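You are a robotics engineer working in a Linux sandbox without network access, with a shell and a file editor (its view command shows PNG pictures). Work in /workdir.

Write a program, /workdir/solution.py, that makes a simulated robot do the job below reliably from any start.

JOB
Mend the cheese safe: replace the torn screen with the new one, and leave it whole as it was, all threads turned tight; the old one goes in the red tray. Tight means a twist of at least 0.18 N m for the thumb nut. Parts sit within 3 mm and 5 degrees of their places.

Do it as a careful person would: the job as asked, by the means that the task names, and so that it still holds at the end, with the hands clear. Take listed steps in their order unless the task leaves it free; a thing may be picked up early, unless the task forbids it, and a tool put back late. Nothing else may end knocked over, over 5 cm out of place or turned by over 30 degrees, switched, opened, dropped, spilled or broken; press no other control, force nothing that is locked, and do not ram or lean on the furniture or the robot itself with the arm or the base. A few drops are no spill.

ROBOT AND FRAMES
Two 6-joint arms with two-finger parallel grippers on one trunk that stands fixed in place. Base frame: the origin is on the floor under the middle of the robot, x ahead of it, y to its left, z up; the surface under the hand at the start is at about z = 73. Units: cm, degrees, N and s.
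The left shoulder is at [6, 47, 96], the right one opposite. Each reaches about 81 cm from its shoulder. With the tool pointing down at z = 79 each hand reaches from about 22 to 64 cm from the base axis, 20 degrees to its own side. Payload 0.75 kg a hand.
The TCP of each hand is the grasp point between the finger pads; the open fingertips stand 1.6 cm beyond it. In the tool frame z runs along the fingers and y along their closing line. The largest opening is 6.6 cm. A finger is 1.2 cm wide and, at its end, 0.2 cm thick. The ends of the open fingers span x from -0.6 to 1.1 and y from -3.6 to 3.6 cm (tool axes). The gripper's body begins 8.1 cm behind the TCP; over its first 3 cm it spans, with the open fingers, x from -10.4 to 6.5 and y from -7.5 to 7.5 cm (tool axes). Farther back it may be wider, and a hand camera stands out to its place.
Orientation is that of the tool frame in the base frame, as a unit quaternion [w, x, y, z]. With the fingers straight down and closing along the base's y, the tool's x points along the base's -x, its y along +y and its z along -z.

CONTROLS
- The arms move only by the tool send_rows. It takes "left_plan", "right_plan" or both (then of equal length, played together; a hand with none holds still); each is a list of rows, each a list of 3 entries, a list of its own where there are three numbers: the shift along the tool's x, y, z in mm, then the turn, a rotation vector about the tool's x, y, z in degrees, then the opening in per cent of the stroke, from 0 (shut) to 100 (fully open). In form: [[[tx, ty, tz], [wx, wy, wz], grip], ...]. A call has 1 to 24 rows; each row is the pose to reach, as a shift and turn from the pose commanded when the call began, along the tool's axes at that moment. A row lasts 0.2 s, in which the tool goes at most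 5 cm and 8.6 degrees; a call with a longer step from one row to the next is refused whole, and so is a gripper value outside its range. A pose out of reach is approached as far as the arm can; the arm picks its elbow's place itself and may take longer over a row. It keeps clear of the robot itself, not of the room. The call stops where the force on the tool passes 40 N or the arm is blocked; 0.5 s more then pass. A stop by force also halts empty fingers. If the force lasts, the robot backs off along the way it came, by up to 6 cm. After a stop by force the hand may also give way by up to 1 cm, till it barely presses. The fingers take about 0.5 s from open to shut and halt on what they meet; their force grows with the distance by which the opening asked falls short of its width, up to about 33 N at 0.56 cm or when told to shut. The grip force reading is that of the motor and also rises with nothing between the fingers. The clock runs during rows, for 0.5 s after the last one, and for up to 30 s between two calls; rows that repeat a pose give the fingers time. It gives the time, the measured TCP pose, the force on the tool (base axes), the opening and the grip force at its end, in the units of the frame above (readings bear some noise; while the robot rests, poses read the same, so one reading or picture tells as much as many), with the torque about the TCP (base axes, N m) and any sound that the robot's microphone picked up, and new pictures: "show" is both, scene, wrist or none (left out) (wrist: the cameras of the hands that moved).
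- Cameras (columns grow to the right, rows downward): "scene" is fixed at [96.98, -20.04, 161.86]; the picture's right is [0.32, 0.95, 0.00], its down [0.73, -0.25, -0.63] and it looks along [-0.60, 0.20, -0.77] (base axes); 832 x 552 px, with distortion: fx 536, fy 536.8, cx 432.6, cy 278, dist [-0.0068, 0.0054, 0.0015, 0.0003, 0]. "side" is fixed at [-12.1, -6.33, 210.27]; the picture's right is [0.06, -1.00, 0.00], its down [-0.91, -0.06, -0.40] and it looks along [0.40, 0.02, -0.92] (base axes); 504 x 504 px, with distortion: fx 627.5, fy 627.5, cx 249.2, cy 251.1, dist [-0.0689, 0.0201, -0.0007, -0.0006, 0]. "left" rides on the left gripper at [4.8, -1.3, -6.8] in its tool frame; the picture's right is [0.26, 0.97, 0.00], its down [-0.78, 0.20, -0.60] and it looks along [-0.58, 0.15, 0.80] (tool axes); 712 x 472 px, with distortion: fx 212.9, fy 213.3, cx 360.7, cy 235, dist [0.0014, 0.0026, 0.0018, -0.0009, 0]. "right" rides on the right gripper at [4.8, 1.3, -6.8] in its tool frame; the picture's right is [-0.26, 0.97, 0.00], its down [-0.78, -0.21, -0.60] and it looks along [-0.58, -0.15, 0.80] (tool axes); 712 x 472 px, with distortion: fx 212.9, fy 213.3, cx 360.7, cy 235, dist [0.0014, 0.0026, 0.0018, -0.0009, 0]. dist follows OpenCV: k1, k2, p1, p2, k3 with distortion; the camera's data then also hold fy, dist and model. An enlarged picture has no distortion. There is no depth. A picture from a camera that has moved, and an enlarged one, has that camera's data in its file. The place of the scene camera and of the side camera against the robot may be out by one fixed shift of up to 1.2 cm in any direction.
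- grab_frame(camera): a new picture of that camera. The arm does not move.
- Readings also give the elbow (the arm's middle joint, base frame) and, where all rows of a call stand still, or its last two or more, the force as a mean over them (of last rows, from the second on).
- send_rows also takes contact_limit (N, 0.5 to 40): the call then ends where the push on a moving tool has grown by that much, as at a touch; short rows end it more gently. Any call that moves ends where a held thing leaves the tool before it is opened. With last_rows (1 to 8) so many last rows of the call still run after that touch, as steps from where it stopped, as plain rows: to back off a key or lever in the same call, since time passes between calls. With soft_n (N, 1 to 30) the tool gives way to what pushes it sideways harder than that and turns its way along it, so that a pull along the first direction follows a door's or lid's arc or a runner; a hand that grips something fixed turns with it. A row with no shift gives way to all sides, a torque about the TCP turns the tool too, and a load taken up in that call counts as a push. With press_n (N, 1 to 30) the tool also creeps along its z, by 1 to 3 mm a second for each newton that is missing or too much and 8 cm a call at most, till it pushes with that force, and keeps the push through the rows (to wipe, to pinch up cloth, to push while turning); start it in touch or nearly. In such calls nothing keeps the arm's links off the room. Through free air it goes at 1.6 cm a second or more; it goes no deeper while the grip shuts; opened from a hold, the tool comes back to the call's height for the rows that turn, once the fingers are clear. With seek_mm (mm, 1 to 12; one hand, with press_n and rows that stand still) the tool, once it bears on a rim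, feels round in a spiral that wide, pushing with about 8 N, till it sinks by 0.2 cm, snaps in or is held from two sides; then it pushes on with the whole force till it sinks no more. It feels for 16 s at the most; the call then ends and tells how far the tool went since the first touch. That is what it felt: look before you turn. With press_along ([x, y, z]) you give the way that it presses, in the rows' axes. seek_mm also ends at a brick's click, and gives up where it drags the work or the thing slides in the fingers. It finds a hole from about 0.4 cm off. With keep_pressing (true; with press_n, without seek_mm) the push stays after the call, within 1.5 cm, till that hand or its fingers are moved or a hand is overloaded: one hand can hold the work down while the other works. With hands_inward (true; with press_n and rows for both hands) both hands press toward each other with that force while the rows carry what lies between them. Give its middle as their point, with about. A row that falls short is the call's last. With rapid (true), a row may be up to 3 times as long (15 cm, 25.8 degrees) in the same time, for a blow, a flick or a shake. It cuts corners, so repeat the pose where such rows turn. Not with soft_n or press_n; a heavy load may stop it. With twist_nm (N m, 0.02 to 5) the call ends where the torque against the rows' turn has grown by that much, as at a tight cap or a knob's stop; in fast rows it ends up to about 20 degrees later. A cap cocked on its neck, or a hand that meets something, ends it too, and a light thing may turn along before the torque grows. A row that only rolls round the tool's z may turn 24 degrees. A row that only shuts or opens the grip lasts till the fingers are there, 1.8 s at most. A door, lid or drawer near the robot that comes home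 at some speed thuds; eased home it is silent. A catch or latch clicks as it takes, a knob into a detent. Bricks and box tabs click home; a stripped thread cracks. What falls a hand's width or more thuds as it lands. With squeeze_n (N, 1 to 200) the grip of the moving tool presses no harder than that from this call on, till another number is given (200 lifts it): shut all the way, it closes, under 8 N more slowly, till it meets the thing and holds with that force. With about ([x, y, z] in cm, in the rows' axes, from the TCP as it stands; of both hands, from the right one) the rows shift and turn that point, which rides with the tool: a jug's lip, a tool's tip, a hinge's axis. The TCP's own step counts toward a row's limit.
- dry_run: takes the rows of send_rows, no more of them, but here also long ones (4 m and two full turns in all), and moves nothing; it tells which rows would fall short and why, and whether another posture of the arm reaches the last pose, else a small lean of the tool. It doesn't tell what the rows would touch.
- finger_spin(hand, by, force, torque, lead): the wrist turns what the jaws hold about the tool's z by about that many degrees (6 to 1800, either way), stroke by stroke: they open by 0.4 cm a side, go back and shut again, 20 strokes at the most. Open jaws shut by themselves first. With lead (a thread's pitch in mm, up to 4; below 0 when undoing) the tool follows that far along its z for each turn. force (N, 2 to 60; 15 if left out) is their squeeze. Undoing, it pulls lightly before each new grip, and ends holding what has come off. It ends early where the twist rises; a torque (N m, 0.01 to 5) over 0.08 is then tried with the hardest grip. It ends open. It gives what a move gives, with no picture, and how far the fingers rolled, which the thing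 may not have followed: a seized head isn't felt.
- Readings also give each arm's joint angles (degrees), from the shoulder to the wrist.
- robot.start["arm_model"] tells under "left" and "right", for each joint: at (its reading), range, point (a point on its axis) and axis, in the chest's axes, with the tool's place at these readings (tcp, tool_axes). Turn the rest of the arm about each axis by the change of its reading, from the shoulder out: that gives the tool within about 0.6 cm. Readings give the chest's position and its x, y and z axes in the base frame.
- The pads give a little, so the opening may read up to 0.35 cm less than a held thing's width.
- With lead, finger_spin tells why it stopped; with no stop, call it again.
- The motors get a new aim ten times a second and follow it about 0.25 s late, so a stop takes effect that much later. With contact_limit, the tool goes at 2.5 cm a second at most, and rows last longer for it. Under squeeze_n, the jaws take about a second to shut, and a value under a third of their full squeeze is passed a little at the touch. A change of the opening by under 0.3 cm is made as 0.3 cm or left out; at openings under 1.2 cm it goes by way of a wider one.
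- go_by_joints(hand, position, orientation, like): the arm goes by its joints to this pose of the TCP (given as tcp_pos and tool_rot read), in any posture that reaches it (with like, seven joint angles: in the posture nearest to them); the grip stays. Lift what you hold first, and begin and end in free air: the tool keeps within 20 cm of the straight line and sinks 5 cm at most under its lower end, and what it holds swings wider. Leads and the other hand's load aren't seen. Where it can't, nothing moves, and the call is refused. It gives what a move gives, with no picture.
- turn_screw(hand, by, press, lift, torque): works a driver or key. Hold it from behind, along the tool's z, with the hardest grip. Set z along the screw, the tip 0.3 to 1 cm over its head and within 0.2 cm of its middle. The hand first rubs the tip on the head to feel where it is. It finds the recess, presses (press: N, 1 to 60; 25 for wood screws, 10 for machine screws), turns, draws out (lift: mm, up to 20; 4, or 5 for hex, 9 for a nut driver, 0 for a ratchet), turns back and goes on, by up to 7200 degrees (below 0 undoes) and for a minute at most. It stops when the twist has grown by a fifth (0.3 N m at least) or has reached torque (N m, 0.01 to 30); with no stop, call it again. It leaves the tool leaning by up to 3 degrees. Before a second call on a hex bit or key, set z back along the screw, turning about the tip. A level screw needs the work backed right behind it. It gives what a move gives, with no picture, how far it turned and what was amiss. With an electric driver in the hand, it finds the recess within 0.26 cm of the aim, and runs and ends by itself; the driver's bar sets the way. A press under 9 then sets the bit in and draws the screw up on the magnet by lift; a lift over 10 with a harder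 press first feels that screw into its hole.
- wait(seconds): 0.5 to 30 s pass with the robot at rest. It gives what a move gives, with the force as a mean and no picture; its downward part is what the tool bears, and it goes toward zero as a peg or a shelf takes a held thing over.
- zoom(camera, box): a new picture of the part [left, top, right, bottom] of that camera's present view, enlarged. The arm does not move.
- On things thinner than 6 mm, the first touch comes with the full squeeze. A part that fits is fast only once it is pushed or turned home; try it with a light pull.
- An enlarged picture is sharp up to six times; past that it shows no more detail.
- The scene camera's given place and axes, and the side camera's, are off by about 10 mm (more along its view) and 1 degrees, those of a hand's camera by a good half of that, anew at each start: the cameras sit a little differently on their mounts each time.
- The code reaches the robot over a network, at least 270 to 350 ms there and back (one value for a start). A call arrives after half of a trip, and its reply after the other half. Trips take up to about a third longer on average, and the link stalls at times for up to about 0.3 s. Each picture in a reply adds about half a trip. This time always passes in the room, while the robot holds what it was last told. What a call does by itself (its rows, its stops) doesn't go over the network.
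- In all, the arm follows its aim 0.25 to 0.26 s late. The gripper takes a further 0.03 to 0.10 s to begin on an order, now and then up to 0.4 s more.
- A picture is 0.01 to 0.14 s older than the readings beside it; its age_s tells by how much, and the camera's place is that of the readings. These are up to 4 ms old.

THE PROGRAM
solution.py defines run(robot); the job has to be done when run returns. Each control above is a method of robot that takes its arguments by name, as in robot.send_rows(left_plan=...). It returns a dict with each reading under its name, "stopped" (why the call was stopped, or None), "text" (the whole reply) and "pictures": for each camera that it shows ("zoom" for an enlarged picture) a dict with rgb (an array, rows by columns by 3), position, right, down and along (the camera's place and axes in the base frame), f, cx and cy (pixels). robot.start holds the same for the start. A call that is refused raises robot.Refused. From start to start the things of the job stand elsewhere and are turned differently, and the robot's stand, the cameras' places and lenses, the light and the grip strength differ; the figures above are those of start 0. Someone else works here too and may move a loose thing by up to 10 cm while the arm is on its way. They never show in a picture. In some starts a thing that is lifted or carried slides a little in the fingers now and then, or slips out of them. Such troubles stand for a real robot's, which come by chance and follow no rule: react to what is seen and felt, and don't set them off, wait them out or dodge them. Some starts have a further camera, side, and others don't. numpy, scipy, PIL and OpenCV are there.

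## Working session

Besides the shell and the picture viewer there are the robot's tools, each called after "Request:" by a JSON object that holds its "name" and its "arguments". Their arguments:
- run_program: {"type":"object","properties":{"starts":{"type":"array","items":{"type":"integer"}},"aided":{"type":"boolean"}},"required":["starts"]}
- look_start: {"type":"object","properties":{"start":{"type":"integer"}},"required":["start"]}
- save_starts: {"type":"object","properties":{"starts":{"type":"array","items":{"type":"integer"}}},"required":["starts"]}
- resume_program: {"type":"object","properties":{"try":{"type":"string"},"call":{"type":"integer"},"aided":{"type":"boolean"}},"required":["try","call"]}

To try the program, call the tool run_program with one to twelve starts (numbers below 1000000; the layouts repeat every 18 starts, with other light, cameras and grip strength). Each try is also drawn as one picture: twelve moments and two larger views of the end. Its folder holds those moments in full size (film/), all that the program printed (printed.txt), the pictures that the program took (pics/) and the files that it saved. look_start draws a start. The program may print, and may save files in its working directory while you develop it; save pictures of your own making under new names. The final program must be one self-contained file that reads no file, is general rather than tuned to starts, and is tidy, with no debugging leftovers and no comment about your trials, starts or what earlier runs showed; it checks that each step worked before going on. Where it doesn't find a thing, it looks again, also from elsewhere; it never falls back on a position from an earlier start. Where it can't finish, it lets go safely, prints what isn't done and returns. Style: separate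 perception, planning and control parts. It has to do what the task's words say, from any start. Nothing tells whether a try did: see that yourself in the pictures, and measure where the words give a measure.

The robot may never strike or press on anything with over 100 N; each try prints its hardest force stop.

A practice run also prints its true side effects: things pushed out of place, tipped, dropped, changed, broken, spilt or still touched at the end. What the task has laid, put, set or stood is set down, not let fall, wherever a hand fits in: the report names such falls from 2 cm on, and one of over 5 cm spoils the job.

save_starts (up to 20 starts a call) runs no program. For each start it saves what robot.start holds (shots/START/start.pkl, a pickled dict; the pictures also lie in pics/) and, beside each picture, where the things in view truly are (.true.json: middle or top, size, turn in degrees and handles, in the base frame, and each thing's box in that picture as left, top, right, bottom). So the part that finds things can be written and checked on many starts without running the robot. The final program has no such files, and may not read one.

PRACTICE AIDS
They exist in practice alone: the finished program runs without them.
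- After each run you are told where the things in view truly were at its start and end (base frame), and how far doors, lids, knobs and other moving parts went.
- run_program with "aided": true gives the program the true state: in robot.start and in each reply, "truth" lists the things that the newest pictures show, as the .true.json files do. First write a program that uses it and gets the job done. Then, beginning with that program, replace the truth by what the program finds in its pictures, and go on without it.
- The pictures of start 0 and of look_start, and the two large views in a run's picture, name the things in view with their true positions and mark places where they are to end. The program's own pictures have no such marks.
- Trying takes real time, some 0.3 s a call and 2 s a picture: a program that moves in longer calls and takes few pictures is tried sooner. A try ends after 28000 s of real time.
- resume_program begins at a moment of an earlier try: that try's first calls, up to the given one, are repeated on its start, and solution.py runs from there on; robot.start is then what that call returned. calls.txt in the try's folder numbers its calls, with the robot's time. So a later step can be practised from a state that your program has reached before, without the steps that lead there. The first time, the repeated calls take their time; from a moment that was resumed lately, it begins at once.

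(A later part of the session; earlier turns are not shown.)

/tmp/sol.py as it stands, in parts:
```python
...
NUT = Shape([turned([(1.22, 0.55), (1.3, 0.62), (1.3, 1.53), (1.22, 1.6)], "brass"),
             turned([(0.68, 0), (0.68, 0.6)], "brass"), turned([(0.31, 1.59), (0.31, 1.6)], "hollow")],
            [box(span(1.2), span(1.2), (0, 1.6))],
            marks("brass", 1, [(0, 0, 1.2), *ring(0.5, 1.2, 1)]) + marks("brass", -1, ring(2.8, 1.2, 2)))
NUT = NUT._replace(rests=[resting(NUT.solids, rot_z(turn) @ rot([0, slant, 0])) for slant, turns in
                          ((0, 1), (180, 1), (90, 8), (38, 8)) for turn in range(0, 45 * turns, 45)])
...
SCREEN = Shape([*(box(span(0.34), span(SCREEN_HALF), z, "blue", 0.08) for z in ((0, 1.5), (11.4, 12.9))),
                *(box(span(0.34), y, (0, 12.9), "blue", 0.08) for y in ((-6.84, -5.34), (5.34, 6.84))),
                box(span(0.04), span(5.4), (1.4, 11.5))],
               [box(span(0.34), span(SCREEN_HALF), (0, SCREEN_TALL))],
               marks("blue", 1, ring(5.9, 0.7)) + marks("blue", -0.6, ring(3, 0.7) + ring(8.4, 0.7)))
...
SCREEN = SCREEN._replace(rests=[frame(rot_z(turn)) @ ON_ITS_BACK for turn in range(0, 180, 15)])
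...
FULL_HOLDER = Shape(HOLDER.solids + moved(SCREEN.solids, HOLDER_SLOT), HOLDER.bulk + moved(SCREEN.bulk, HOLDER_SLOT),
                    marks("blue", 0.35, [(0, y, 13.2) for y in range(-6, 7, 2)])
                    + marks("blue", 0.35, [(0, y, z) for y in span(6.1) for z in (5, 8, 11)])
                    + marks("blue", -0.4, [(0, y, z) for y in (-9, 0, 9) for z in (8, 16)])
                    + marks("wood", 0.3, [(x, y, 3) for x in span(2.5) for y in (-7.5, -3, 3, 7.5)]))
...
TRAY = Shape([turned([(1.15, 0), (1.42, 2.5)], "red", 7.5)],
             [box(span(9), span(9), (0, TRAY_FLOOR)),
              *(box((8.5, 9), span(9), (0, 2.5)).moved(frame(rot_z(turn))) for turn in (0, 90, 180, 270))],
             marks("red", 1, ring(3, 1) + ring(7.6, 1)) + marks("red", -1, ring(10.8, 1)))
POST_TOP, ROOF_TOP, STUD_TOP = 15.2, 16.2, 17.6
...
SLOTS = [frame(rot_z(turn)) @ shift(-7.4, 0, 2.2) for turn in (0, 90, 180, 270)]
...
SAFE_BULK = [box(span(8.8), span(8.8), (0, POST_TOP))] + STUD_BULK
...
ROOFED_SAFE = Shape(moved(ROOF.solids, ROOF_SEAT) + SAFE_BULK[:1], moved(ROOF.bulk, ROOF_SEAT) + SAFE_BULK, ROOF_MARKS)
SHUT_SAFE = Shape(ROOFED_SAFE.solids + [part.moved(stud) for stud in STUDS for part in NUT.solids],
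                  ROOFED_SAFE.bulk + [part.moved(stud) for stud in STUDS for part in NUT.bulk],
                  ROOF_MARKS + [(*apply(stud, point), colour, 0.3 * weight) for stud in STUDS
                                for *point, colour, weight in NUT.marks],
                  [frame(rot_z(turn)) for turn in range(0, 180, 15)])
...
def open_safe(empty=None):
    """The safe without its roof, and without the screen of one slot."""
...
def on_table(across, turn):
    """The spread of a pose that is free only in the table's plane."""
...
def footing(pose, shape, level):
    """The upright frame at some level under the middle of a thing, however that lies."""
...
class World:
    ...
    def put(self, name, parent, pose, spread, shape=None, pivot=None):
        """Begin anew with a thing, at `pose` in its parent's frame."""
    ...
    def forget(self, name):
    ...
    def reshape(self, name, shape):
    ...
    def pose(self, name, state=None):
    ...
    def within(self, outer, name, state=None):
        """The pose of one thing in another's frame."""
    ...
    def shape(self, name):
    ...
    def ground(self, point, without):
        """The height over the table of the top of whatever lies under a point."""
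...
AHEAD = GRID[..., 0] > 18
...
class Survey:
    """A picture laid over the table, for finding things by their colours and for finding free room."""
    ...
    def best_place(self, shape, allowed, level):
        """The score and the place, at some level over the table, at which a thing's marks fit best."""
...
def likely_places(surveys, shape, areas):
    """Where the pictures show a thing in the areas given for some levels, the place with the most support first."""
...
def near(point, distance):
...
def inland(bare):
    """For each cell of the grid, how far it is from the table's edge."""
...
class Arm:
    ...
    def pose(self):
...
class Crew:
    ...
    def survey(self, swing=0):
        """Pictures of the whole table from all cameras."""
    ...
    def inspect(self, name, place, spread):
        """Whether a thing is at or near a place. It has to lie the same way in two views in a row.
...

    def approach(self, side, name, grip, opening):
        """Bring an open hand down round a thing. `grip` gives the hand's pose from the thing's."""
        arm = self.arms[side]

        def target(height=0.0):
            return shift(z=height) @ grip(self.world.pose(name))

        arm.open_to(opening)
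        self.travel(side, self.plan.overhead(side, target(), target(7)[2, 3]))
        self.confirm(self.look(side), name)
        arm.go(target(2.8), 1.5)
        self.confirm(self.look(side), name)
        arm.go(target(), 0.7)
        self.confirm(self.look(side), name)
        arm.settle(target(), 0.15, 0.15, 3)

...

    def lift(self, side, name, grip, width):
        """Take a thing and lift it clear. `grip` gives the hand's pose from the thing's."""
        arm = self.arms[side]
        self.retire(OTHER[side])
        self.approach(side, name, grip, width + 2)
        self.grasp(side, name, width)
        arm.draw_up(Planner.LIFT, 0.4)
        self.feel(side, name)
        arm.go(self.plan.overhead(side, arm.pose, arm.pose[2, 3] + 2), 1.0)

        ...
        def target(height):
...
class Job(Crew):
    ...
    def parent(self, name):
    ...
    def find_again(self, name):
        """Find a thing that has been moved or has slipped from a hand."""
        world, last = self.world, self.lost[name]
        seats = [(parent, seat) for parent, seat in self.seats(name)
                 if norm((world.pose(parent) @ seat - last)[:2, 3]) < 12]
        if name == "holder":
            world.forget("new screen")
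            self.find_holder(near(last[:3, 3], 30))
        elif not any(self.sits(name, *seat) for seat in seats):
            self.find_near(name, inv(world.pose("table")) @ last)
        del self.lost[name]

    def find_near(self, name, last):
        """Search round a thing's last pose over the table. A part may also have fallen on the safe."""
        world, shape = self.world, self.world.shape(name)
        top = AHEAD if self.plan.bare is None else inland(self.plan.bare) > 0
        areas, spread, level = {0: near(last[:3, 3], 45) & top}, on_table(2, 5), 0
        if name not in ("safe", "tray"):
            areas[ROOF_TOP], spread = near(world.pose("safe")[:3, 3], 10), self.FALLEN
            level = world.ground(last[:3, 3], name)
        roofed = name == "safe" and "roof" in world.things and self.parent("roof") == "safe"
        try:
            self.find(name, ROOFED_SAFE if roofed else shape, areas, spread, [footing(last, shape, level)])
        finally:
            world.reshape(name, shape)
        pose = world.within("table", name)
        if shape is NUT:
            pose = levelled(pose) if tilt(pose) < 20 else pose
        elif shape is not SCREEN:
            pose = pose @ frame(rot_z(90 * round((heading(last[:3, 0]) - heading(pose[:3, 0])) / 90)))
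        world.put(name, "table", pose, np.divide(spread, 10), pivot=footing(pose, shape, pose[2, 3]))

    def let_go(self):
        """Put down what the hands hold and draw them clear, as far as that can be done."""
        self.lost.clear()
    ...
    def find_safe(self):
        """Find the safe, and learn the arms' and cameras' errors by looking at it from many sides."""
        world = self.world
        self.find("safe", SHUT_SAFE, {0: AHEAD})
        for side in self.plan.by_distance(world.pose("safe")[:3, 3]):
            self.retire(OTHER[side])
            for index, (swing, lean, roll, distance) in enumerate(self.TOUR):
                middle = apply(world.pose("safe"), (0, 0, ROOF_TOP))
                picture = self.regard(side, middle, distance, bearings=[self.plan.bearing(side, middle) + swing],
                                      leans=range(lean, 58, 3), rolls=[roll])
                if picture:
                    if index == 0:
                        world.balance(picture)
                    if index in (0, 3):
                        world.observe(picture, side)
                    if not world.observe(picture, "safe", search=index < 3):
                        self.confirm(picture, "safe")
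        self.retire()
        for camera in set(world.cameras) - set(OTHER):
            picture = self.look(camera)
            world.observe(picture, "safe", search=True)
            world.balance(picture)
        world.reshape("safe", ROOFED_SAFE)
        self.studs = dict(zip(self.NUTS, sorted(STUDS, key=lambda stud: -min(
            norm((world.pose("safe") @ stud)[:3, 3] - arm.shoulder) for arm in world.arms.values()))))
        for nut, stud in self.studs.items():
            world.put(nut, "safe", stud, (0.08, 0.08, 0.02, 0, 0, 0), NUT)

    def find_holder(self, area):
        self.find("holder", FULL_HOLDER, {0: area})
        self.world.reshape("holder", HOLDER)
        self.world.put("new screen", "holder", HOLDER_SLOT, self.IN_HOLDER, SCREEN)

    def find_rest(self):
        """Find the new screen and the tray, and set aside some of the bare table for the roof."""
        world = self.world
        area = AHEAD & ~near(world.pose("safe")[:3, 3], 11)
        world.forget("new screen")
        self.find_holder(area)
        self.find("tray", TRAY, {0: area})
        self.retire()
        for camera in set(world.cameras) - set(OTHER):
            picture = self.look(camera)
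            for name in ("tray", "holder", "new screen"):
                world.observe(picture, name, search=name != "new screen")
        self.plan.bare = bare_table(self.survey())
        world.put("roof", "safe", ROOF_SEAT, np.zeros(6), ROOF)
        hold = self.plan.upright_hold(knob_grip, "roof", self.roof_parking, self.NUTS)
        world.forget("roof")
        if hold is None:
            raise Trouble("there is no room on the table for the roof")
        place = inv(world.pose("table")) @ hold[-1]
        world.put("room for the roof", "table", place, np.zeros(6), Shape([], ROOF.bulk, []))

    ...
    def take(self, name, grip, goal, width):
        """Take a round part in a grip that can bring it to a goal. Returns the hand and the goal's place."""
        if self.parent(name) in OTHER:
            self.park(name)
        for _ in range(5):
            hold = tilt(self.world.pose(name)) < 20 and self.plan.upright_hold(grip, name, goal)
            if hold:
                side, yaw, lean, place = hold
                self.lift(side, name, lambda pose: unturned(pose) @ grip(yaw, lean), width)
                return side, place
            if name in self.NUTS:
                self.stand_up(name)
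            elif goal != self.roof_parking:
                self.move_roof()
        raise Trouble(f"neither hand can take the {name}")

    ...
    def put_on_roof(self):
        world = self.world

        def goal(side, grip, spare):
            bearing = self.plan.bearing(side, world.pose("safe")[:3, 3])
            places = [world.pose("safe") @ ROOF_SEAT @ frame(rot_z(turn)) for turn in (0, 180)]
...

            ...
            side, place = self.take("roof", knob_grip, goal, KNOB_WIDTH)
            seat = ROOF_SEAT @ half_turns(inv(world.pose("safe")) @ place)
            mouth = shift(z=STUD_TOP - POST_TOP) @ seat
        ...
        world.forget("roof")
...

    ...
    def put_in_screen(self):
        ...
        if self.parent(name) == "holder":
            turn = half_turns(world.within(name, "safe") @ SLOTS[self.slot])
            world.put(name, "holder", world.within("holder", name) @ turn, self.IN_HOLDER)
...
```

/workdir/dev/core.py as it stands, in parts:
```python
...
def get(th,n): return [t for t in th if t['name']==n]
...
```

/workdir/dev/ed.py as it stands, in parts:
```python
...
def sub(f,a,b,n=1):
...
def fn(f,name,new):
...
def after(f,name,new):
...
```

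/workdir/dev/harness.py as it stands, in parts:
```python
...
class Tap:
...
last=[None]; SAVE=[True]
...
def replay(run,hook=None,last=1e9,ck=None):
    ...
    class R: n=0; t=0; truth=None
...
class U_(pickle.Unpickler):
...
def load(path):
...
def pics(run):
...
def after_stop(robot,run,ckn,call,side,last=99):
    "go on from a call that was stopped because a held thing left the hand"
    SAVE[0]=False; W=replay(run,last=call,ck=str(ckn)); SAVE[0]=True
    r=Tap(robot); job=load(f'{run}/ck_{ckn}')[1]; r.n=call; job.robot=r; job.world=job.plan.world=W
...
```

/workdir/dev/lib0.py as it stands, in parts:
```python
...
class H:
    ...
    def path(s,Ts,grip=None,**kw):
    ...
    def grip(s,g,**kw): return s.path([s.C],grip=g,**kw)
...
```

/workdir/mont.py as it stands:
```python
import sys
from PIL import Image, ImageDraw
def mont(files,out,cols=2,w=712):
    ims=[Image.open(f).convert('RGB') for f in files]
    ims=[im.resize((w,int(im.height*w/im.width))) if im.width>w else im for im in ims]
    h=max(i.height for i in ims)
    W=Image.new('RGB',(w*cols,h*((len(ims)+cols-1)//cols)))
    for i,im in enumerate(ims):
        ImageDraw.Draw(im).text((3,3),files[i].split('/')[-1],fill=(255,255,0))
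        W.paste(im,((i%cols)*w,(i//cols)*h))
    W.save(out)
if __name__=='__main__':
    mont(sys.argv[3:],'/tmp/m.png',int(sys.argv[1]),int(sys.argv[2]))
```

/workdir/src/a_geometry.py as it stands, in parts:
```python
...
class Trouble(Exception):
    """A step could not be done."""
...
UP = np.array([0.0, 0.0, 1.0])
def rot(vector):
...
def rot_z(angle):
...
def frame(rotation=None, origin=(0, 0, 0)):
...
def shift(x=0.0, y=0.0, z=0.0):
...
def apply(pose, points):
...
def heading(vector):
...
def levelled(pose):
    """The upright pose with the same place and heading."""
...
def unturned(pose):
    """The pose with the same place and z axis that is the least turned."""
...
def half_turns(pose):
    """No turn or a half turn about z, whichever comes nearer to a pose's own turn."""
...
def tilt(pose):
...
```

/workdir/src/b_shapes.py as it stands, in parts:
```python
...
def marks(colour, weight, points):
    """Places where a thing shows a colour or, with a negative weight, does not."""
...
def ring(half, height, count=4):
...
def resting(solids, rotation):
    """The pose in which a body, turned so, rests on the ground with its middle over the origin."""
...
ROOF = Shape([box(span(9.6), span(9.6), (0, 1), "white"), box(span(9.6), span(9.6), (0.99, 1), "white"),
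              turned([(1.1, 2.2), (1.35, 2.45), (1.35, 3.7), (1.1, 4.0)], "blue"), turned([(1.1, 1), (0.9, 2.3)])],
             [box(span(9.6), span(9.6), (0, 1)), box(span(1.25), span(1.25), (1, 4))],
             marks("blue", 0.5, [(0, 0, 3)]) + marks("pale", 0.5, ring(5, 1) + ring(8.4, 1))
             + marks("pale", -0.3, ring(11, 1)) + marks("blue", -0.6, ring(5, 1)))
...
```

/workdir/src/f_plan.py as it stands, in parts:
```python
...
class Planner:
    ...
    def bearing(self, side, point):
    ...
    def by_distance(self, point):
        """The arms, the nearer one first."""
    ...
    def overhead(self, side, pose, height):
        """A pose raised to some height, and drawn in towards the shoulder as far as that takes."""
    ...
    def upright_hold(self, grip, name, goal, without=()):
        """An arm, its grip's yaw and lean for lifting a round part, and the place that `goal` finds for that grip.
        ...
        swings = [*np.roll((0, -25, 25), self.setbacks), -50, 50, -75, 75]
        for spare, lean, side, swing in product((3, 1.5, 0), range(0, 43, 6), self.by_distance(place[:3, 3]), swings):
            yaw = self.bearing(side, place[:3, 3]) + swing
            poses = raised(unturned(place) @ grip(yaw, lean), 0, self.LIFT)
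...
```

```bash
cd /workdir && grep -h -A400 "left the tool" runs/032_start31/log.txt | grep -v "^     see" | cut -c1-200 | head -8; for r in 030_start1 034_start114 036_start185 037_start205 038_start230 041_start218 052_start325; do echo $r $(grep "found roof" runs/$r/log.txt | head -1 | cut -c1-120); done; cd /tmp/w; python - <<'E'
import sys; sys.path.insert(0,'/workdir/dev')
from harness import *
for run in('032_start31','052_start333'):
    f=open(f'/workdir/runs/{run}/ops.pkl','rb'); U_(f).load(); T={}
    try:
        while True:
            o=U_(f).load()
            for t in o[5] or []: T[t['name']]=t
    except EOFError: pass
    print(run,T.get('safe roof'),T.get('cheese safe',{}).get('centre'))
E
sed -n 135,197p /workdir/src/b_shapes.py; sed -n 60,135p /workdir/src/a_geometry.py
```

```text
  !! call 232 send_rows {'stopped': 'stopped in row 6 (left hand): the held thing left the tool; the commanded pose is now the measured one'}
n232 t537.6 SETBACK Stopped('the left arm stopped in row 6 (left hand): the held thing left the tool; the commanded pose is now the measured one')
n237 t545.6 found roof safe [42.67  2.97 88.08 -0.01  0.16 13.43] 0.16
n237 t545.6 take roof left -25.22 18
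n245 t557.3 grasp roof left 2.69 33.3
n250 t565.2 park roof [50.   49.   72.91]
   believe [safe [42.54  3.04 72.9 ] 13] [first nut [ 46.16 -40.92  72.9 ] 15] [second nut [33.88 27.08 72.9 ] 15] [holder [47.62 26.81 72.9 ] -7] [new screen [47.62 26.83 73.88] -7] [tray [ 42.28 -23
   truth [cheese safe [42.3, 2.8, 81.8] -77.0 0] [new screen [47.4, 26.5, 80.4] -97.0 0] [safe roof [50.1, 48.7, 75.0] -90.0 0] [thumb nut [33.7, 26.9, 73.8] 172.0 0] [thumb nut [45.8, -41.1, 73.8] 25
030_start1 n413 t888.5 found roof table [48.02 54.86 72.89 -0.13 0.09 15.43] 0.15
034_start114 n296 t668.3 found roof table [40.06 5.36 90.39 0.11 0.18 15.61] 0.21
036_start185 n385 t834.3 found roof table [50.86 40.68 72.74 0.09 -0.12 28.01] 0.15
037_start205 n596 t1322.3 found roof table [ 45.7 53.06 72.94 -0.05 0.12 104.41] 0.12
038_start230 n616 t1428.7 found roof table [60.39 27.67 73.23 -0.39 -0.13 89.73] 0.37
041_start218 n231 t572.0 found roof table [ 67.84 -35.05 72.84 0.01 0.13 -14.74] 0.13
052_start325 n274 t623.1 found roof safe [47.73 6.66 88.33 -0.15 0.01 2.67] 0.15
032_start31 {'name': 'safe roof', 'centre': [50.1, 48.7, 75.0], 'size': [19.2, 19.2, 4.0], 'yaw': -90.0, 'tilt': 0, 'foot_top_z': [73.0, 77.0], 'handles': [[50.1, 48.7, 76.2]]} [42.2, 2.8, 81.8]
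052_start333 {'name': 'safe roof', 'centre': [39.4, -15.5, 82.7], 'size': [19.2, 19.2, 4.0], 'yaw': -87.0, 'tilt': 70, 'foot_top_z': [73.0, 92.4], 'handles': [[39.5, -16.6, 83.1]]} [34.1, -3.6, 81.8]
              turned([(1.1, 2.2), (1.35, 2.45), (1.35, 3.7), (1.1, 4.0)], "blue"), turned([(1.1, 1), (0.9, 2.3)])],
             [box(span(9.6), span(9.6), (0, 1)), box(span(1.25), span(1.25), (1, 4))],
             marks("blue", 0.5, [(0, 0, 3)]) + marks("pale", 0.5, ring(5, 1) + ring(8.4, 1))
             + marks("pale", -0.3, ring(11, 1)) + marks("blue", -0.6, ring(5, 1)))

SCREEN_THICK, SCREEN_HALF, SCREEN_TALL, SCREEN_LIFT = 0.68, 6.84, 12.9, 14.0
SCREEN = Shape([*(box(span(0.34), span(SCREEN_HALF), z, "blue", 0.08) for z in ((0, 1.5), (11.4, 12.9))),
                *(box(span(0.34), y, (0, 12.9), "blue", 0.08) for y in ((-6.84, -5.34), (5.34, 6.84))),
                box(span(0.04), span(5.4), (1.4, 11.5))],
               [box(span(0.34), span(SCREEN_HALF), (0, SCREEN_TALL))],
               marks("blue", 1, ring(5.9, 0.7)) + marks("blue", -0.6, ring(3, 0.7) + ring(8.4, 0.7)))
ON_ITS_BACK = resting(SCREEN.bulk, rot([0, -90, 0]))
SCREEN = SCREEN._replace(rests=[frame(rot_z(turn)) @ ON_ITS_BACK for turn in range(0, 180, 15)])

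# The other frames have their origin on the table, under the thing's middle.
HOLDER_SLOT = shift(z=1.0)
HOLDER = Shape([box(span(4), span(8.5), (0, 3), "wood", 0.1)], [box(span(4), span(8.5), (0, 3))], [])
FULL_HOLDER = Shape(HOLDER.solids + moved(SCREEN.solids, HOLDER_SLOT), HOLDER.bulk + moved(SCREEN.bulk, HOLDER_SLOT),
                    marks("blue", 0.35, [(0, y, 13.2) for y in range(-6, 7, 2)])
                    + marks("blue", 0.35, [(0, y, z) for y in span(6.1) for z in (5, 8, 11)])
                    + marks("blue", -0.4, [(0, y, z) for y in (-9, 0, 9) for z in (8, 16)])
                    + marks("wood", 0.3, [(x, y, 3) for x in span(2.5) for y in (-7.5, -3, 3, 7.5)]))

TRAY_FLOOR, TRAY_INSIDE = 0.4, 8.7
TRAY = Shape([turned([(1.15, 0), (1.42, 2.5)], "red", 7.5)],
             [box(span(9), span(9), (0, TRAY_FLOOR)),
              *(box((8.5, 9), span(9), (0, 2.5)).moved(frame(rot_z(turn))) for turn in (0, 90, 180, 270))],
             marks("red", 1, ring(3, 1) + ring(7.6, 1)) + marks("red", -1, ring(10.8, 1)))

POST_TOP, ROOF_TOP, STUD_TOP = 15.2, 16.2, 17.6
ROOF_SEAT = shift(z=POST_TOP)
STUDS = [shift(-7.75, 7.75, ROOF_TOP), shift(7.75, -7.75, ROOF_TOP)]
SLOTS = [frame(rot_z(turn)) @ shift(-7.4, 0, 2.2) for turn in (0, 90, 180, 270)]
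STUD = Shape([turned([(0.25, 0), (0.25, STUD_TOP - ROOF_TOP)], "brass")], [], [])
# A post's core and the lips of its grooves bury each other's edges where their faces are flush.
POST = [box((6.9, 8.47), (6.9, 8.47), (2.2, POST_TOP + 0.03), "white"), box((6.35, 7), (6.35, 7), (2.2, POST_TOP)),
        *(box(*bounds, (2.2, POST_TOP), "white") for bounds in permutations([(7.8, 8.5), (6.35, 8.47)]))]
BARE_STUD = turned([(0.25, -1), (0.25, STUD_TOP - ROOF_TOP)], "brass")
STUD_BULK = [box(span(0.25), span(0.25), (-1, 1.4)).moved(stud) for stud in STUDS]
SAFE_BULK = [box(span(8.8), span(8.8), (0, POST_TOP))] + STUD_BULK
SAFE_FRAME = [box((6.35, 8.5), (6.35, 8.5), (0, POST_TOP)).moved(frame(rot_z(turn)))
              for turn in (0, 90, 180, 270)] + STUD_BULK
ROOF_MARKS = [(x, y, z + POST_TOP, *rest) for x, y, z, *rest in ROOF.marks]
ROOFED_SAFE = Shape(moved(ROOF.solids, ROOF_SEAT) + SAFE_BULK[:1], moved(ROOF.bulk, ROOF_SEAT) + SAFE_BULK, ROOF_MARKS)
SHUT_SAFE = Shape(ROOFED_SAFE.solids + [part.moved(stud) for stud in STUDS for part in NUT.solids],
                  ROOFED_SAFE.bulk + [part.moved(stud) for stud in STUDS for part in NUT.bulk],
                  ROOF_MARKS + [(*apply(stud, point), colour, 0.3 * weight) for stud in STUDS
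                                for *point, colour, weight in NUT.marks],
                  [frame(rot_z(turn)) for turn in range(0, 180, 15)])


@lru_cache(maxsize=None)
def open_safe(empty=None):
    """The safe without its roof, and without the screen of one slot."""
    slots = [slot for index, slot in enumerate(SLOTS) if index != empty]
    solids = [part.moved(slot) for slot in slots for part in SCREEN.solids]
    solids += [part.moved(frame(rot_z(turn))) for turn in (0, 90, 180, 270) for part in POST]
    solids += [BARE_STUD.moved(stud) for stud in STUDS] + [box(span(8.8), span(8.8), (0, 2.2))]
    bars = [apply(slot, (0, y, 12.2)) for slot in slots for y in (-5, -2, 2, 5)]
    return Shape(solids, SAFE_BULK, marks("blue", 1, bars) + marks("blue", -0.5, ring(11, 14.4) + ring(4, 14.4)))


    return np.r_[pose[:3, 3], turn_of(pose)]


def apply(pose, points):
    return np.asarray(points, float) @ pose[:3, :3].T + pose[:3, 3]


def blend(a, b, share):
    turn = turn_of(b[:3, :3] @ a[:3, :3].T)
    return frame(rot(turn * share) @ a[:3, :3], a[:3, 3] + share * (b[:3, 3] - a[:3, 3]))


def squared_up(axes):
    u, _, v = np.linalg.svd(np.array(axes, float).T)
    return u @ v


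def heading(vector):
    return float(np.degrees(np.arctan2(vector[1], vector[0])))


def wrap(angle, period=360.0):
    return (angle + period / 2) % period - period / 2


def angle_about(axis, a, b):
    """The turn about an axis that takes one vector towards another."""
    return np.degrees(np.arctan2(axis @ np.cross(a, b), a @ b - (a @ axis) * (b @ axis)))


def levelled(pose):
    """The upright pose with the same place and heading."""
    return frame(rot_z(heading(pose[:3, 0])), pose[:3, 3])


def unturned(pose):
    """The pose with the same place and z axis that is the least turned."""
    return frame(Rotation.align_vectors([pose[:3, 2]], [(0, 0, 1)])[0].as_matrix(), pose[:3, 3])


def half_turns(pose):
    """No turn or a half turn about z, whichever comes nearer to a pose's own turn."""
    return frame(rot_z(180 * round(heading(pose[:3, 0]) / 180)))


def tilt(pose):
    return float(np.degrees(np.arccos(np.clip(pose[2, 2], -1, 1))))


def pointing(yaw, lean=0.0):
    """Fingers down, closing across the heading `yaw`, their tips leaning towards that heading."""
    return rot_z(yaw) @ rot([0, 180 - lean, 0])


class Kinematics:
    """One arm's six joints, from the robot's own description."""
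    JOINTS = [0, 1, 3, 4, 5, 6]
    FULL_STRETCH = 61.0
    GIVE = np.array([0, 0.023, 0.019, 0.05, 0.04, 0.5])

    def __init__(self, start, side):
        model = start["arm_model"][side]
        chest = frame(squared_up(start["chest axes"]), start["chest position"])
        self.home = np.array(model["at"])[self.JOINTS]
        self.limits = np.array(model["range"])[self.JOINTS]
        self.points = apply(chest, np.array(model["point"])[self.JOINTS])
        axes = np.array(model["axis"])[self.JOINTS] @ chest[:3, :3].T
        self.axes = axes / norm(axes, axis=1)[:, None]
        self.tool = chest @ frame(squared_up(model["tool_axes"]), model["tcp"])
        self.shoulder = self.points[1]
        self.wrist = apply(inv(self.tool), self.points[4])

    def chain(self, joints):
        links = [np.eye(4)]
        for axis, point, angle in zip(self.axes, self.points, joints - self.home):
            turn = rot(axis * angle)
```

```bash
cd /workdir && cp -r src bak/src_16 && python - <<'E'
import sys; sys.path.insert(0,'dev')
from ed import *
sub('b_shapes.py','''             + marks("pale", -0.3, ring(11, 1)) + marks("blue", -0.6, ring(5, 1)))
''','''             + marks("pale", -0.3, ring(11, 1)) + marks("blue", -0.6, ring(5, 1)))
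LEANING_ROOFS = [on_edge(ROOF, slant) for slant in (68, -68)]
''')
after('b_shapes.py','resting','''
def on_edge(shape, slant):
    """A flat thing as it is sought when it stands on its edge at about some slant."""
    rests = [resting(shape.bulk, rot_z(turn) @ rot([0, slant + change, 0]))
             for change in (0, -12, 12) for turn in (0, -20, 20)]
    return shape._replace(marks=[(*apply(rests[0], mark[:3]), *mark[3:]) for mark in shape.marks], rests=rests)
''')
E
cd /tmp/w && cat > /workdir/dev/t66.py <<'E'
import sys; sys.path.insert(0,'/workdir/dev')
from harness import *
run='052_start333'; SAVE[0]=False; P=pics(run); S=[]
def hook(W,R,name,a,r):
    if name=='picture' and R.n>193:
        th=W.things['roof']; W.things['roof']=th._replace(pivot=shift(z=-100)); sv=Survey(W,r,'roof'); W.things['roof']=th
        area=near(W.pose('safe')[:3,3],25); t0=time.time()
        print(R.n,a[0],*[f"| {s:.2f} {p[:2,3]} {heading(p[:3,0]):.0f}" for s,p in (sv.best_place(sh,area,0) for sh in [ROOF]+LEANING_ROOFS)],round(time.time()-t0,1))
replay(run,hook,last=229,ck='4')
E
python /workdir/dev/t66.py
```

```text
Traceback (most recent call last):
  File "/workdir/dev/t66.py", line 9, in <module>
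    replay(run,hook,last=229,ck='4')
    ~~~~~~^^^^^^^^^^^^^^^^^^^^^^^^^^
  File "/workdir/dev/harness.py", line 77, in replay
    elif name in('balance','observe','recheck'): r=getattr(W,name)(got[a[0]],*a[1:],**k)
                                                   ~~~~~~~~~~~~~~~^^^^^^^^^^^^^^^^^^^^^^
  File "/workdir/dev/harness.py", line 50, in g
    try: r=f(s,*a,**k)
           ~^^^^^^^^^^
  File "/workdir/src/d_world.py", line 265, in recheck
    root = self.root(name)
  File "/workdir/src/d_world.py", line 131, in root
    if name in self.arms or self.things[name].parent in ("table", *self.arms):
                            ~~~~~~~~~~~^^^^^^
KeyError: 'roof'
```

```bash
cd /tmp/w && sed -i "s/ck='4'/ck='3'/" /workdir/dev/t66.py && python /workdir/dev/t66.py
```

```text
195 right | 0.50 [ 39. -13.] -30 | 0.42 [ 39. -14.] -70 | 0.41 [ 40. -14.] 85 0.5
198 scene | 0.63 [ 35. -15.] -40 | 0.85 [ 39. -14.] -85 | 0.74 [ 39. -14.] 85 0.6
199 right | 0.60 [ 43. -12.] -25 | 0.77 [ 39. -14.] -85 | 0.74 [ 39. -14.] 85 0.6
200 left | 0.07 [23. -2.] -5 | 0.49 [30. 10.] 10 | 0.51 [30.  8.] -90 0.5
201 side | 0.64 [ 45. -13.] -30 | 0.84 [ 39. -14.] -85 | 0.79 [ 39. -14.] 85 0.5
203 right | 0.57 [ 41. -15.] -10 | 0.57 [ 39. -14.] -80 | 0.55 [ 40. -14.] 70 0.5
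205 right | 0.56 [ 44. -14.] 60 | 0.52 [ 37. -13.] -45 | 0.53 [ 39. -14.] 80 0.5
207 right | 0.13 [45. -8.] -60 | 0.40 [46. 17.] 0 | 0.37 [49. 16.] -35 0.5
210 scene | 0.62 [ 35. -15.] -40 | 0.84 [ 39. -14.] -85 | 0.74 [ 39. -14.] 85 0.6
211 right | 0.31 [ 43. -11.] 0 | 0.63 [ 37. -15.] -10 | 0.65 [ 41. -18.] -45 0.5
212 left | 0.04 [41. 18.] -60 | 0.39 [35. 10.] 55 | 0.40 [38. 13.] 40 0.5
213 side | 0.64 [ 45. -13.] -30 | 0.85 [ 39. -14.] -85 | 0.79 [ 39. -14.] 85 0.5
216 right | 0.63 [ 41. -17.] -80 | 0.75 [ 39. -14.] -80 | 0.65 [ 39. -14.] 85 0.5
219 scene | 0.62 [ 35. -15.] -40 | 0.85 [ 39. -14.] -85 | 0.74 [ 39. -14.] 85 0.6
220 right | 0.64 [ 44. -12.] -30 | 0.78 [ 39. -14.] -85 | 0.74 [ 39. -14.] 80 0.6
221 left | 0.05 [28.  0.] -80 | 0.46 [26. 10.] -20 | 0.48 [30.  7.] -85 0.6
222 side | 0.54 [ 44. -14.] -40 | 0.66 [ 38. -14.] -85 | 0.60 [ 39. -14.] 85 0.5
225 right | 0.63 [ 42. -16.] 50 | 0.76 [ 39. -14.] -90 | 0.71 [ 39. -14.] 85 0.5
227 right | 0.62 [ 41. -17.] -15 | 0.72 [ 39. -14.] -80 | 0.65 [ 39. -14.] 85 0.5
229 right | 0.10 [53. -8.] -55 | 0.37 [45. 18.] -25 | 0.33 [49. 15.] -45 0.5
```

```bash
cd /workdir && python - <<'E'
import sys; sys.path.insert(0,'dev')
from ed import *
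fn('i_job.py','find_near','''
    def find_near(self, name, last):
        """Search round a thing's last pose over the table. A part may also have fallen on the safe or against it."""
        world, shape, safe = self.world, self.world.shape(name), self.world.pose("safe")[:3, 3]
        top = AHEAD if self.plan.bare is None else inland(self.plan.bare) > 0
        areas, spread, level = {0: near(last[:3, 3], 45) & top}, on_table(2, 5), 0
        if name not in ("safe", "tray"):
            areas[ROOF_TOP], spread, level = near(safe, 10), self.FALLEN, world.ground(last[:3, 3], name)
        roofed = name == "safe" and "roof" in world.things and self.parent("roof") == "safe"
        searches = [(ROOFED_SAFE if roofed else shape, areas, spread, [footing(last, shape, level)])]
        searches += [(leaning, {0: near(safe, 25)}, spread) for leaning in LEANING_ROOFS if shape is ROOF]
        try:
            self.find(name, *searches)
        finally:
            world.reshape(name, shape)
        pose = world.within("table", name)
        if shape is NUT:
            pose = levelled(pose) if tilt(pose) < 20 else pose
        elif shape is not SCREEN:
            pose = pose @ nearest_turn(inv(pose) @ unturned(pose) @ inv(unturned(last)) @ last, 90)
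        world.put(name, "table", pose, np.divide(spread, 10), pivot=footing(pose, shape, pose[2, 3]))
''')
fn('a_geometry.py','half_turns','''
def nearest_turn(pose, step):
    """The turn about z by a whole number of steps that comes nearest to a pose's own turn."""
    return frame(rot_z(step * round(heading(pose[:3, 0]) / step)))
''')
sub('i_job.py','half_turns(world.within(name, "safe") @ SLOTS[self.slot])','nearest_turn(world.within(name, "safe") @ SLOTS[self.slot], 180)')
sub('i_job.py','half_turns(inv(world.pose("safe")) @ place)','nearest_turn(inv(world.pose("safe")) @ place, 180)')
fn('h_crew.py','find','''
    def find(self, name, *searches):
        """Find a thing by the first of some searches that succeeds."""
        if not any(self.search(name, *search) for search in searches):
            raise Trouble(f"the {name} was not found")

    def search(self, name, shape, areas, spread=on_table(2, 5), hints=()):
        """Whether a thing is at any hinted places, or else in the areas that are given for some levels."""
        self.world.put(name, "table", self.AWAY, np.zeros(6), shape)
        if any(self.inspect(name, place, spread) for place in hints):
            return True
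        for swing in (0, 25, -25):
            for place in likely_places(self.survey(swing), shape, areas)[:3]:
                if self.inspect(name, place, spread):
                    return True
                areas = {level: area & ~near(place[:3, 3], 3) for level, area in areas.items()}
        return False
''')
sub('i_job.py','self.find("safe", SHUT_SAFE, {0: AHEAD})','self.find("safe", (SHUT_SAFE, {0: AHEAD}))')
sub('i_job.py','self.find("holder", FULL_HOLDER, {0: area})','self.find("holder", (FULL_HOLDER, {0: area}))')
sub('i_job.py','self.find("tray", TRAY, {0: area})','self.find("tray", (TRAY, {0: area}))')
sub('h_crew.py','''    def approach(self, side, name, grip, opening):
        """Bring an open hand down round a thing. `grip` gives the hand's pose from the thing's."""''','''    def approach(self, side, name, grip, opening, way=UP):
        """Bring an open hand round a thing from some way. `grip` gives the hand's pose from the thing's."""''')
sub('h_crew.py','return shift(z=height) @ grip(self.world.pose(name))','return shift(*height * way) @ grip(self.world.pose(name))')
sub('h_crew.py','self.plan.overhead(side, target(), target(7)[2, 3])','self.plan.overhead(side, target(7), 0)')
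sub('h_crew.py','def lift(self, side, name, grip, width):','def lift(self, side, name, grip, width, way=UP):')
sub('h_crew.py','self.approach(side, name, grip, width + 2)','self.approach(side, name, grip, width + 2, way)')
sub('i_job.py','''            hold = tilt(self.world.pose(name)) < 20 and self.plan.upright_hold(grip, name, goal)
''','''            lying = self.world.pose(name)
            hold = (tilt(lying) < 20 or goal == self.roof_parking) and self.plan.upright_hold(grip, name, goal)
''')
sub('i_job.py','lambda pose: unturned(pose) @ grip(yaw, lean), width)','lambda pose: unturned(pose) @ grip(yaw, lean), width, lying[:3, 2])')
sub('f_plan.py','''        for spare, lean, side, swing in product((3, 1.5, 0), range(0, 43, 6), self.by_distance(place[:3, 3]), swings):
''','''        leans = sorted(range(-36 * (tilt(place) > 20), 43, 6), key=abs)
        for spare, lean, side, swing in product((3, 1.5, 0), leans, self.by_distance(place[:3, 3]), swings):
''')
E
python dev/build.py /tmp/sol.py; cd /tmp/w; cat > /workdir/dev/t67.py <<'E'
import sys; sys.path.insert(0,'/workdir/dev')
from harness import *
for run in('052_start333','052_start325','052_start338','052_start341','052_start332'):
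    n,job=load(run+'/ck_4'); P,W=job.plan,job.world; goal=W.pose('room for the roof')[:3,3]; W.forget('room for the roof'); W.reshape('safe',open_safe())
    sf=W.within('table','safe'); b0=heading(goal-W.pose('safe')[:3,3]); out=[]
    for db in(-50,-25,0,25,50):
        b=b0+db; R=resting(ROOF.bulk,rot_z(b)@rot([0,70,0])); nrm=R[:3,2]
        sup=max(apply(sf,SAFE_BULK[0].corners)@nrm); p=shift(*sf[:3,3])@R; p=shift(*(rot_z(b)[:,0]*(sup-p[:3,3]@nrm)/np.sin(np.radians(70))))@p
        W.put('roof','table',p,np.zeros(6),ROOF); t0=time.time()
        h=P.upright_hold(knob_grip,'roof',job.roof_parking)
        out.append(f"{b:.0f}: "+(f"{h[0][0]} sw{h[1]-P.bearing(h[0],W.pose('roof')[:3,3]):.0f} l{h[2]}" if h else 'NONE')+f" ({time.time()-t0:.0f}s)")
    print(run,' | '.join(out),flush=True)
E
timeout 560 python /workdir/dev/t67.py
```

```text
unused ['run']
undefined []
unknown attrs []
long [] lines 2520
052_start333 -96: r sw0 l-12 (0s) | -71: r sw0 l0 (0s) | -46: r sw75 l-6 (0s) | -21: r sw0 l42 (0s) | 4: NONE (0s)
052_start325 42: NONE (0s) | 67: NONE (0s) | 92: l sw-75 l-18 (0s) | 117: l sw25 l-18 (0s) | 142: NONE (0s)
052_start338 13: NONE (0s) | 38: l sw25 l30 (0s) | 63: l sw25 l0 (0s) | 88: l sw25 l0 (0s) | 113: NONE (0s)
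052_start341 38: l sw0 l36 (0s) | 63: l sw0 l0 (0s) | 88: l sw0 l0 (0s) | 113: l sw0 l-24 (0s) | 138: NONE (0s)
052_start332 -111: r sw0 l-24 (0s) | -86: r sw0 l0 (0s) | -61: r sw0 l0 (0s) | -36: r sw0 l36 (0s) | -11: NONE (0s)
```

```bash
cd /workdir && sed -i 's/W=replay(run,last=call,ck=str(ckn)); SAVE/W=replay(run,last=call,ck=str(ckn-(ckn==4))); SAVE/' dev/harness.py && sed -n 190,194p runs/052_start333/calls.txt && cat > solution.py <<'E'
import sys; sys.path.insert(0,'/workdir/dev')
from harness import *
def run(robot):
    after_stop(robot,'052_start333',4,192,'right',8)
E
```

```text
190 436.2 s grab_frame
191 438.1 s send_rows
192 440.8 s send_rows
193 442.1 s wait
194 444.9 s send_rows
```

Request:
{"name": "resume_program", "arguments": {"try": "052_start333", "call": 192, "aided": true}}

```text
start 333: the program ran to its end; ended at 1051 s after 274 calls; force stops 0; side effects: none; picture: runs/053_start333/film.png
truly, at the start (base frame, cm): cheese safe middle [34.1, -3.8, 81.8], turned -80.0 degrees; new screen middle [49.1, 26.8, 80.4], turned -85.0 degrees; fly screen middle [35.4, -11.1, 81.6], turned 10.0 degrees; fly screen middle [41.3, -2.5, 81.6], turned -80.0 degrees; fly screen middle [32.8, 3.5, 81.6], turned 10.0 degrees; safe roof middle [34.1, -3.8, 90.2], turned -80.0 degrees; thumb nut middle [25.1, 2.5, 90.0], turned -80.0 degrees; thumb nut middle [43.0, -10.0, 90.0], turned -80.0 degrees; torn screen middle [26.8, -5.1, 81.6], turned -80.0 degrees; scrap tray top [35.6, -29.2, 73.4], turned -100.0 degrees; screen holder middle [49.1, 26.8, 74.5], turned -85.0 degrees; red tray middle [35.6, -29.2, 74.2], turned -100.0 degrees
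truly, at the end (base frame, cm): cheese safe middle [34.1, -3.6, 81.8], turned -81.0 degrees; new screen middle [26.9, -4.8, 81.6], turned -81.0 degrees; fly screen middle [35.3, -10.9, 81.6], turned 9.0 degrees; fly screen middle [41.4, -2.4, 81.6], turned -81.0 degrees; fly screen middle [33.0, 3.7, 81.6], turned 9.0 degrees; safe roof middle [34.2, -3.5, 90.2], turned -81.0 degrees; thumb nut middle [36.5, 19.0, 73.8], turned -166.0 degrees; thumb nut middle [48.3, -44.9, 73.8], turned 97.0 degrees; torn screen middle [35.5, -29.6, 73.7], turned 83.0 degrees; scrap tray top [35.8, -28.9, 73.4], turned -99.0 degrees; red tray middle [35.8, -28.9, 74.2], turned -99.0 degrees; screen holder middle [49.1, 26.8, 74.5], turned -85.0 degrees
```

```bash
cd /workdir && grep -v "^     see\|believe\|truth\|felt\|ends" runs/053_start333/log.txt | sed -n '/== 4/,$p' | cut -c1-170 | head -24; python mont.py 3 520 $(ls runs/053_start333/film/*.png | head -6)
```

```text
== 4 take off the roof n193 t447.1 real 3
ck 4 193
n240 t597.7 found roof table [ 39.02 -13.47  82.02  70.42   2.12   2.99] 70.44
== 5 pull out the torn screen n240 t597.7 real 179
ck 5 240
n245 t608.7 tear 0 [10.01 10.55]
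n254 t626.2 grasp torn screen left 0.58 31.8
== 6 lay the torn screen in the tray n258 t632.1 real 208
ck 6 258
n275 t657.5 grasp torn screen right 0.58 32.0
n298 t713.6 found torn screen table [ 28.8  -28.77  73.88 123.69  -7.66 123.24] 90.2
== 7 put in the new screen n298 t713.6 real 301
ck 7 298
n298 t713.6 hold left [  0.     0.1   12.51 119.27 119.27 -15.7 ]
n309 t732.4 grasp new screen left 0.59 31.7
n376 t872.7 pushed 9.26 [ 0.02  0.11  8.96  0.7  -0.15  0.25] [  5.4 -12.1   1.8]
n379 t876.8 pushed 6.07 [ 0.02  0.01  6.06 -0.44  0.01  0.19] [ 0.2 -0.6  3.7]
n382 t880.7 pushed 2.89 [ 0.03 -0.06  3.06 -0.51  0.04 -0.01] [ 1.3 -0.9  3.5]
n385 t884.9 pushed -0.3 [ 0.04 -0.11  0.07 -0.44 -0.08 -0.08] [ 2.  -3.3  9.3]
n388 t893.5 seated [-0.02 -0.03  0.38  0.    0.    0.  ]
== 8 put the roof back n388 t893.5 real 532
ck 8 388
n388 t893.5 take roof right 70.42 0
n399 t921.1 grasp roof right 2.69 31.6
```

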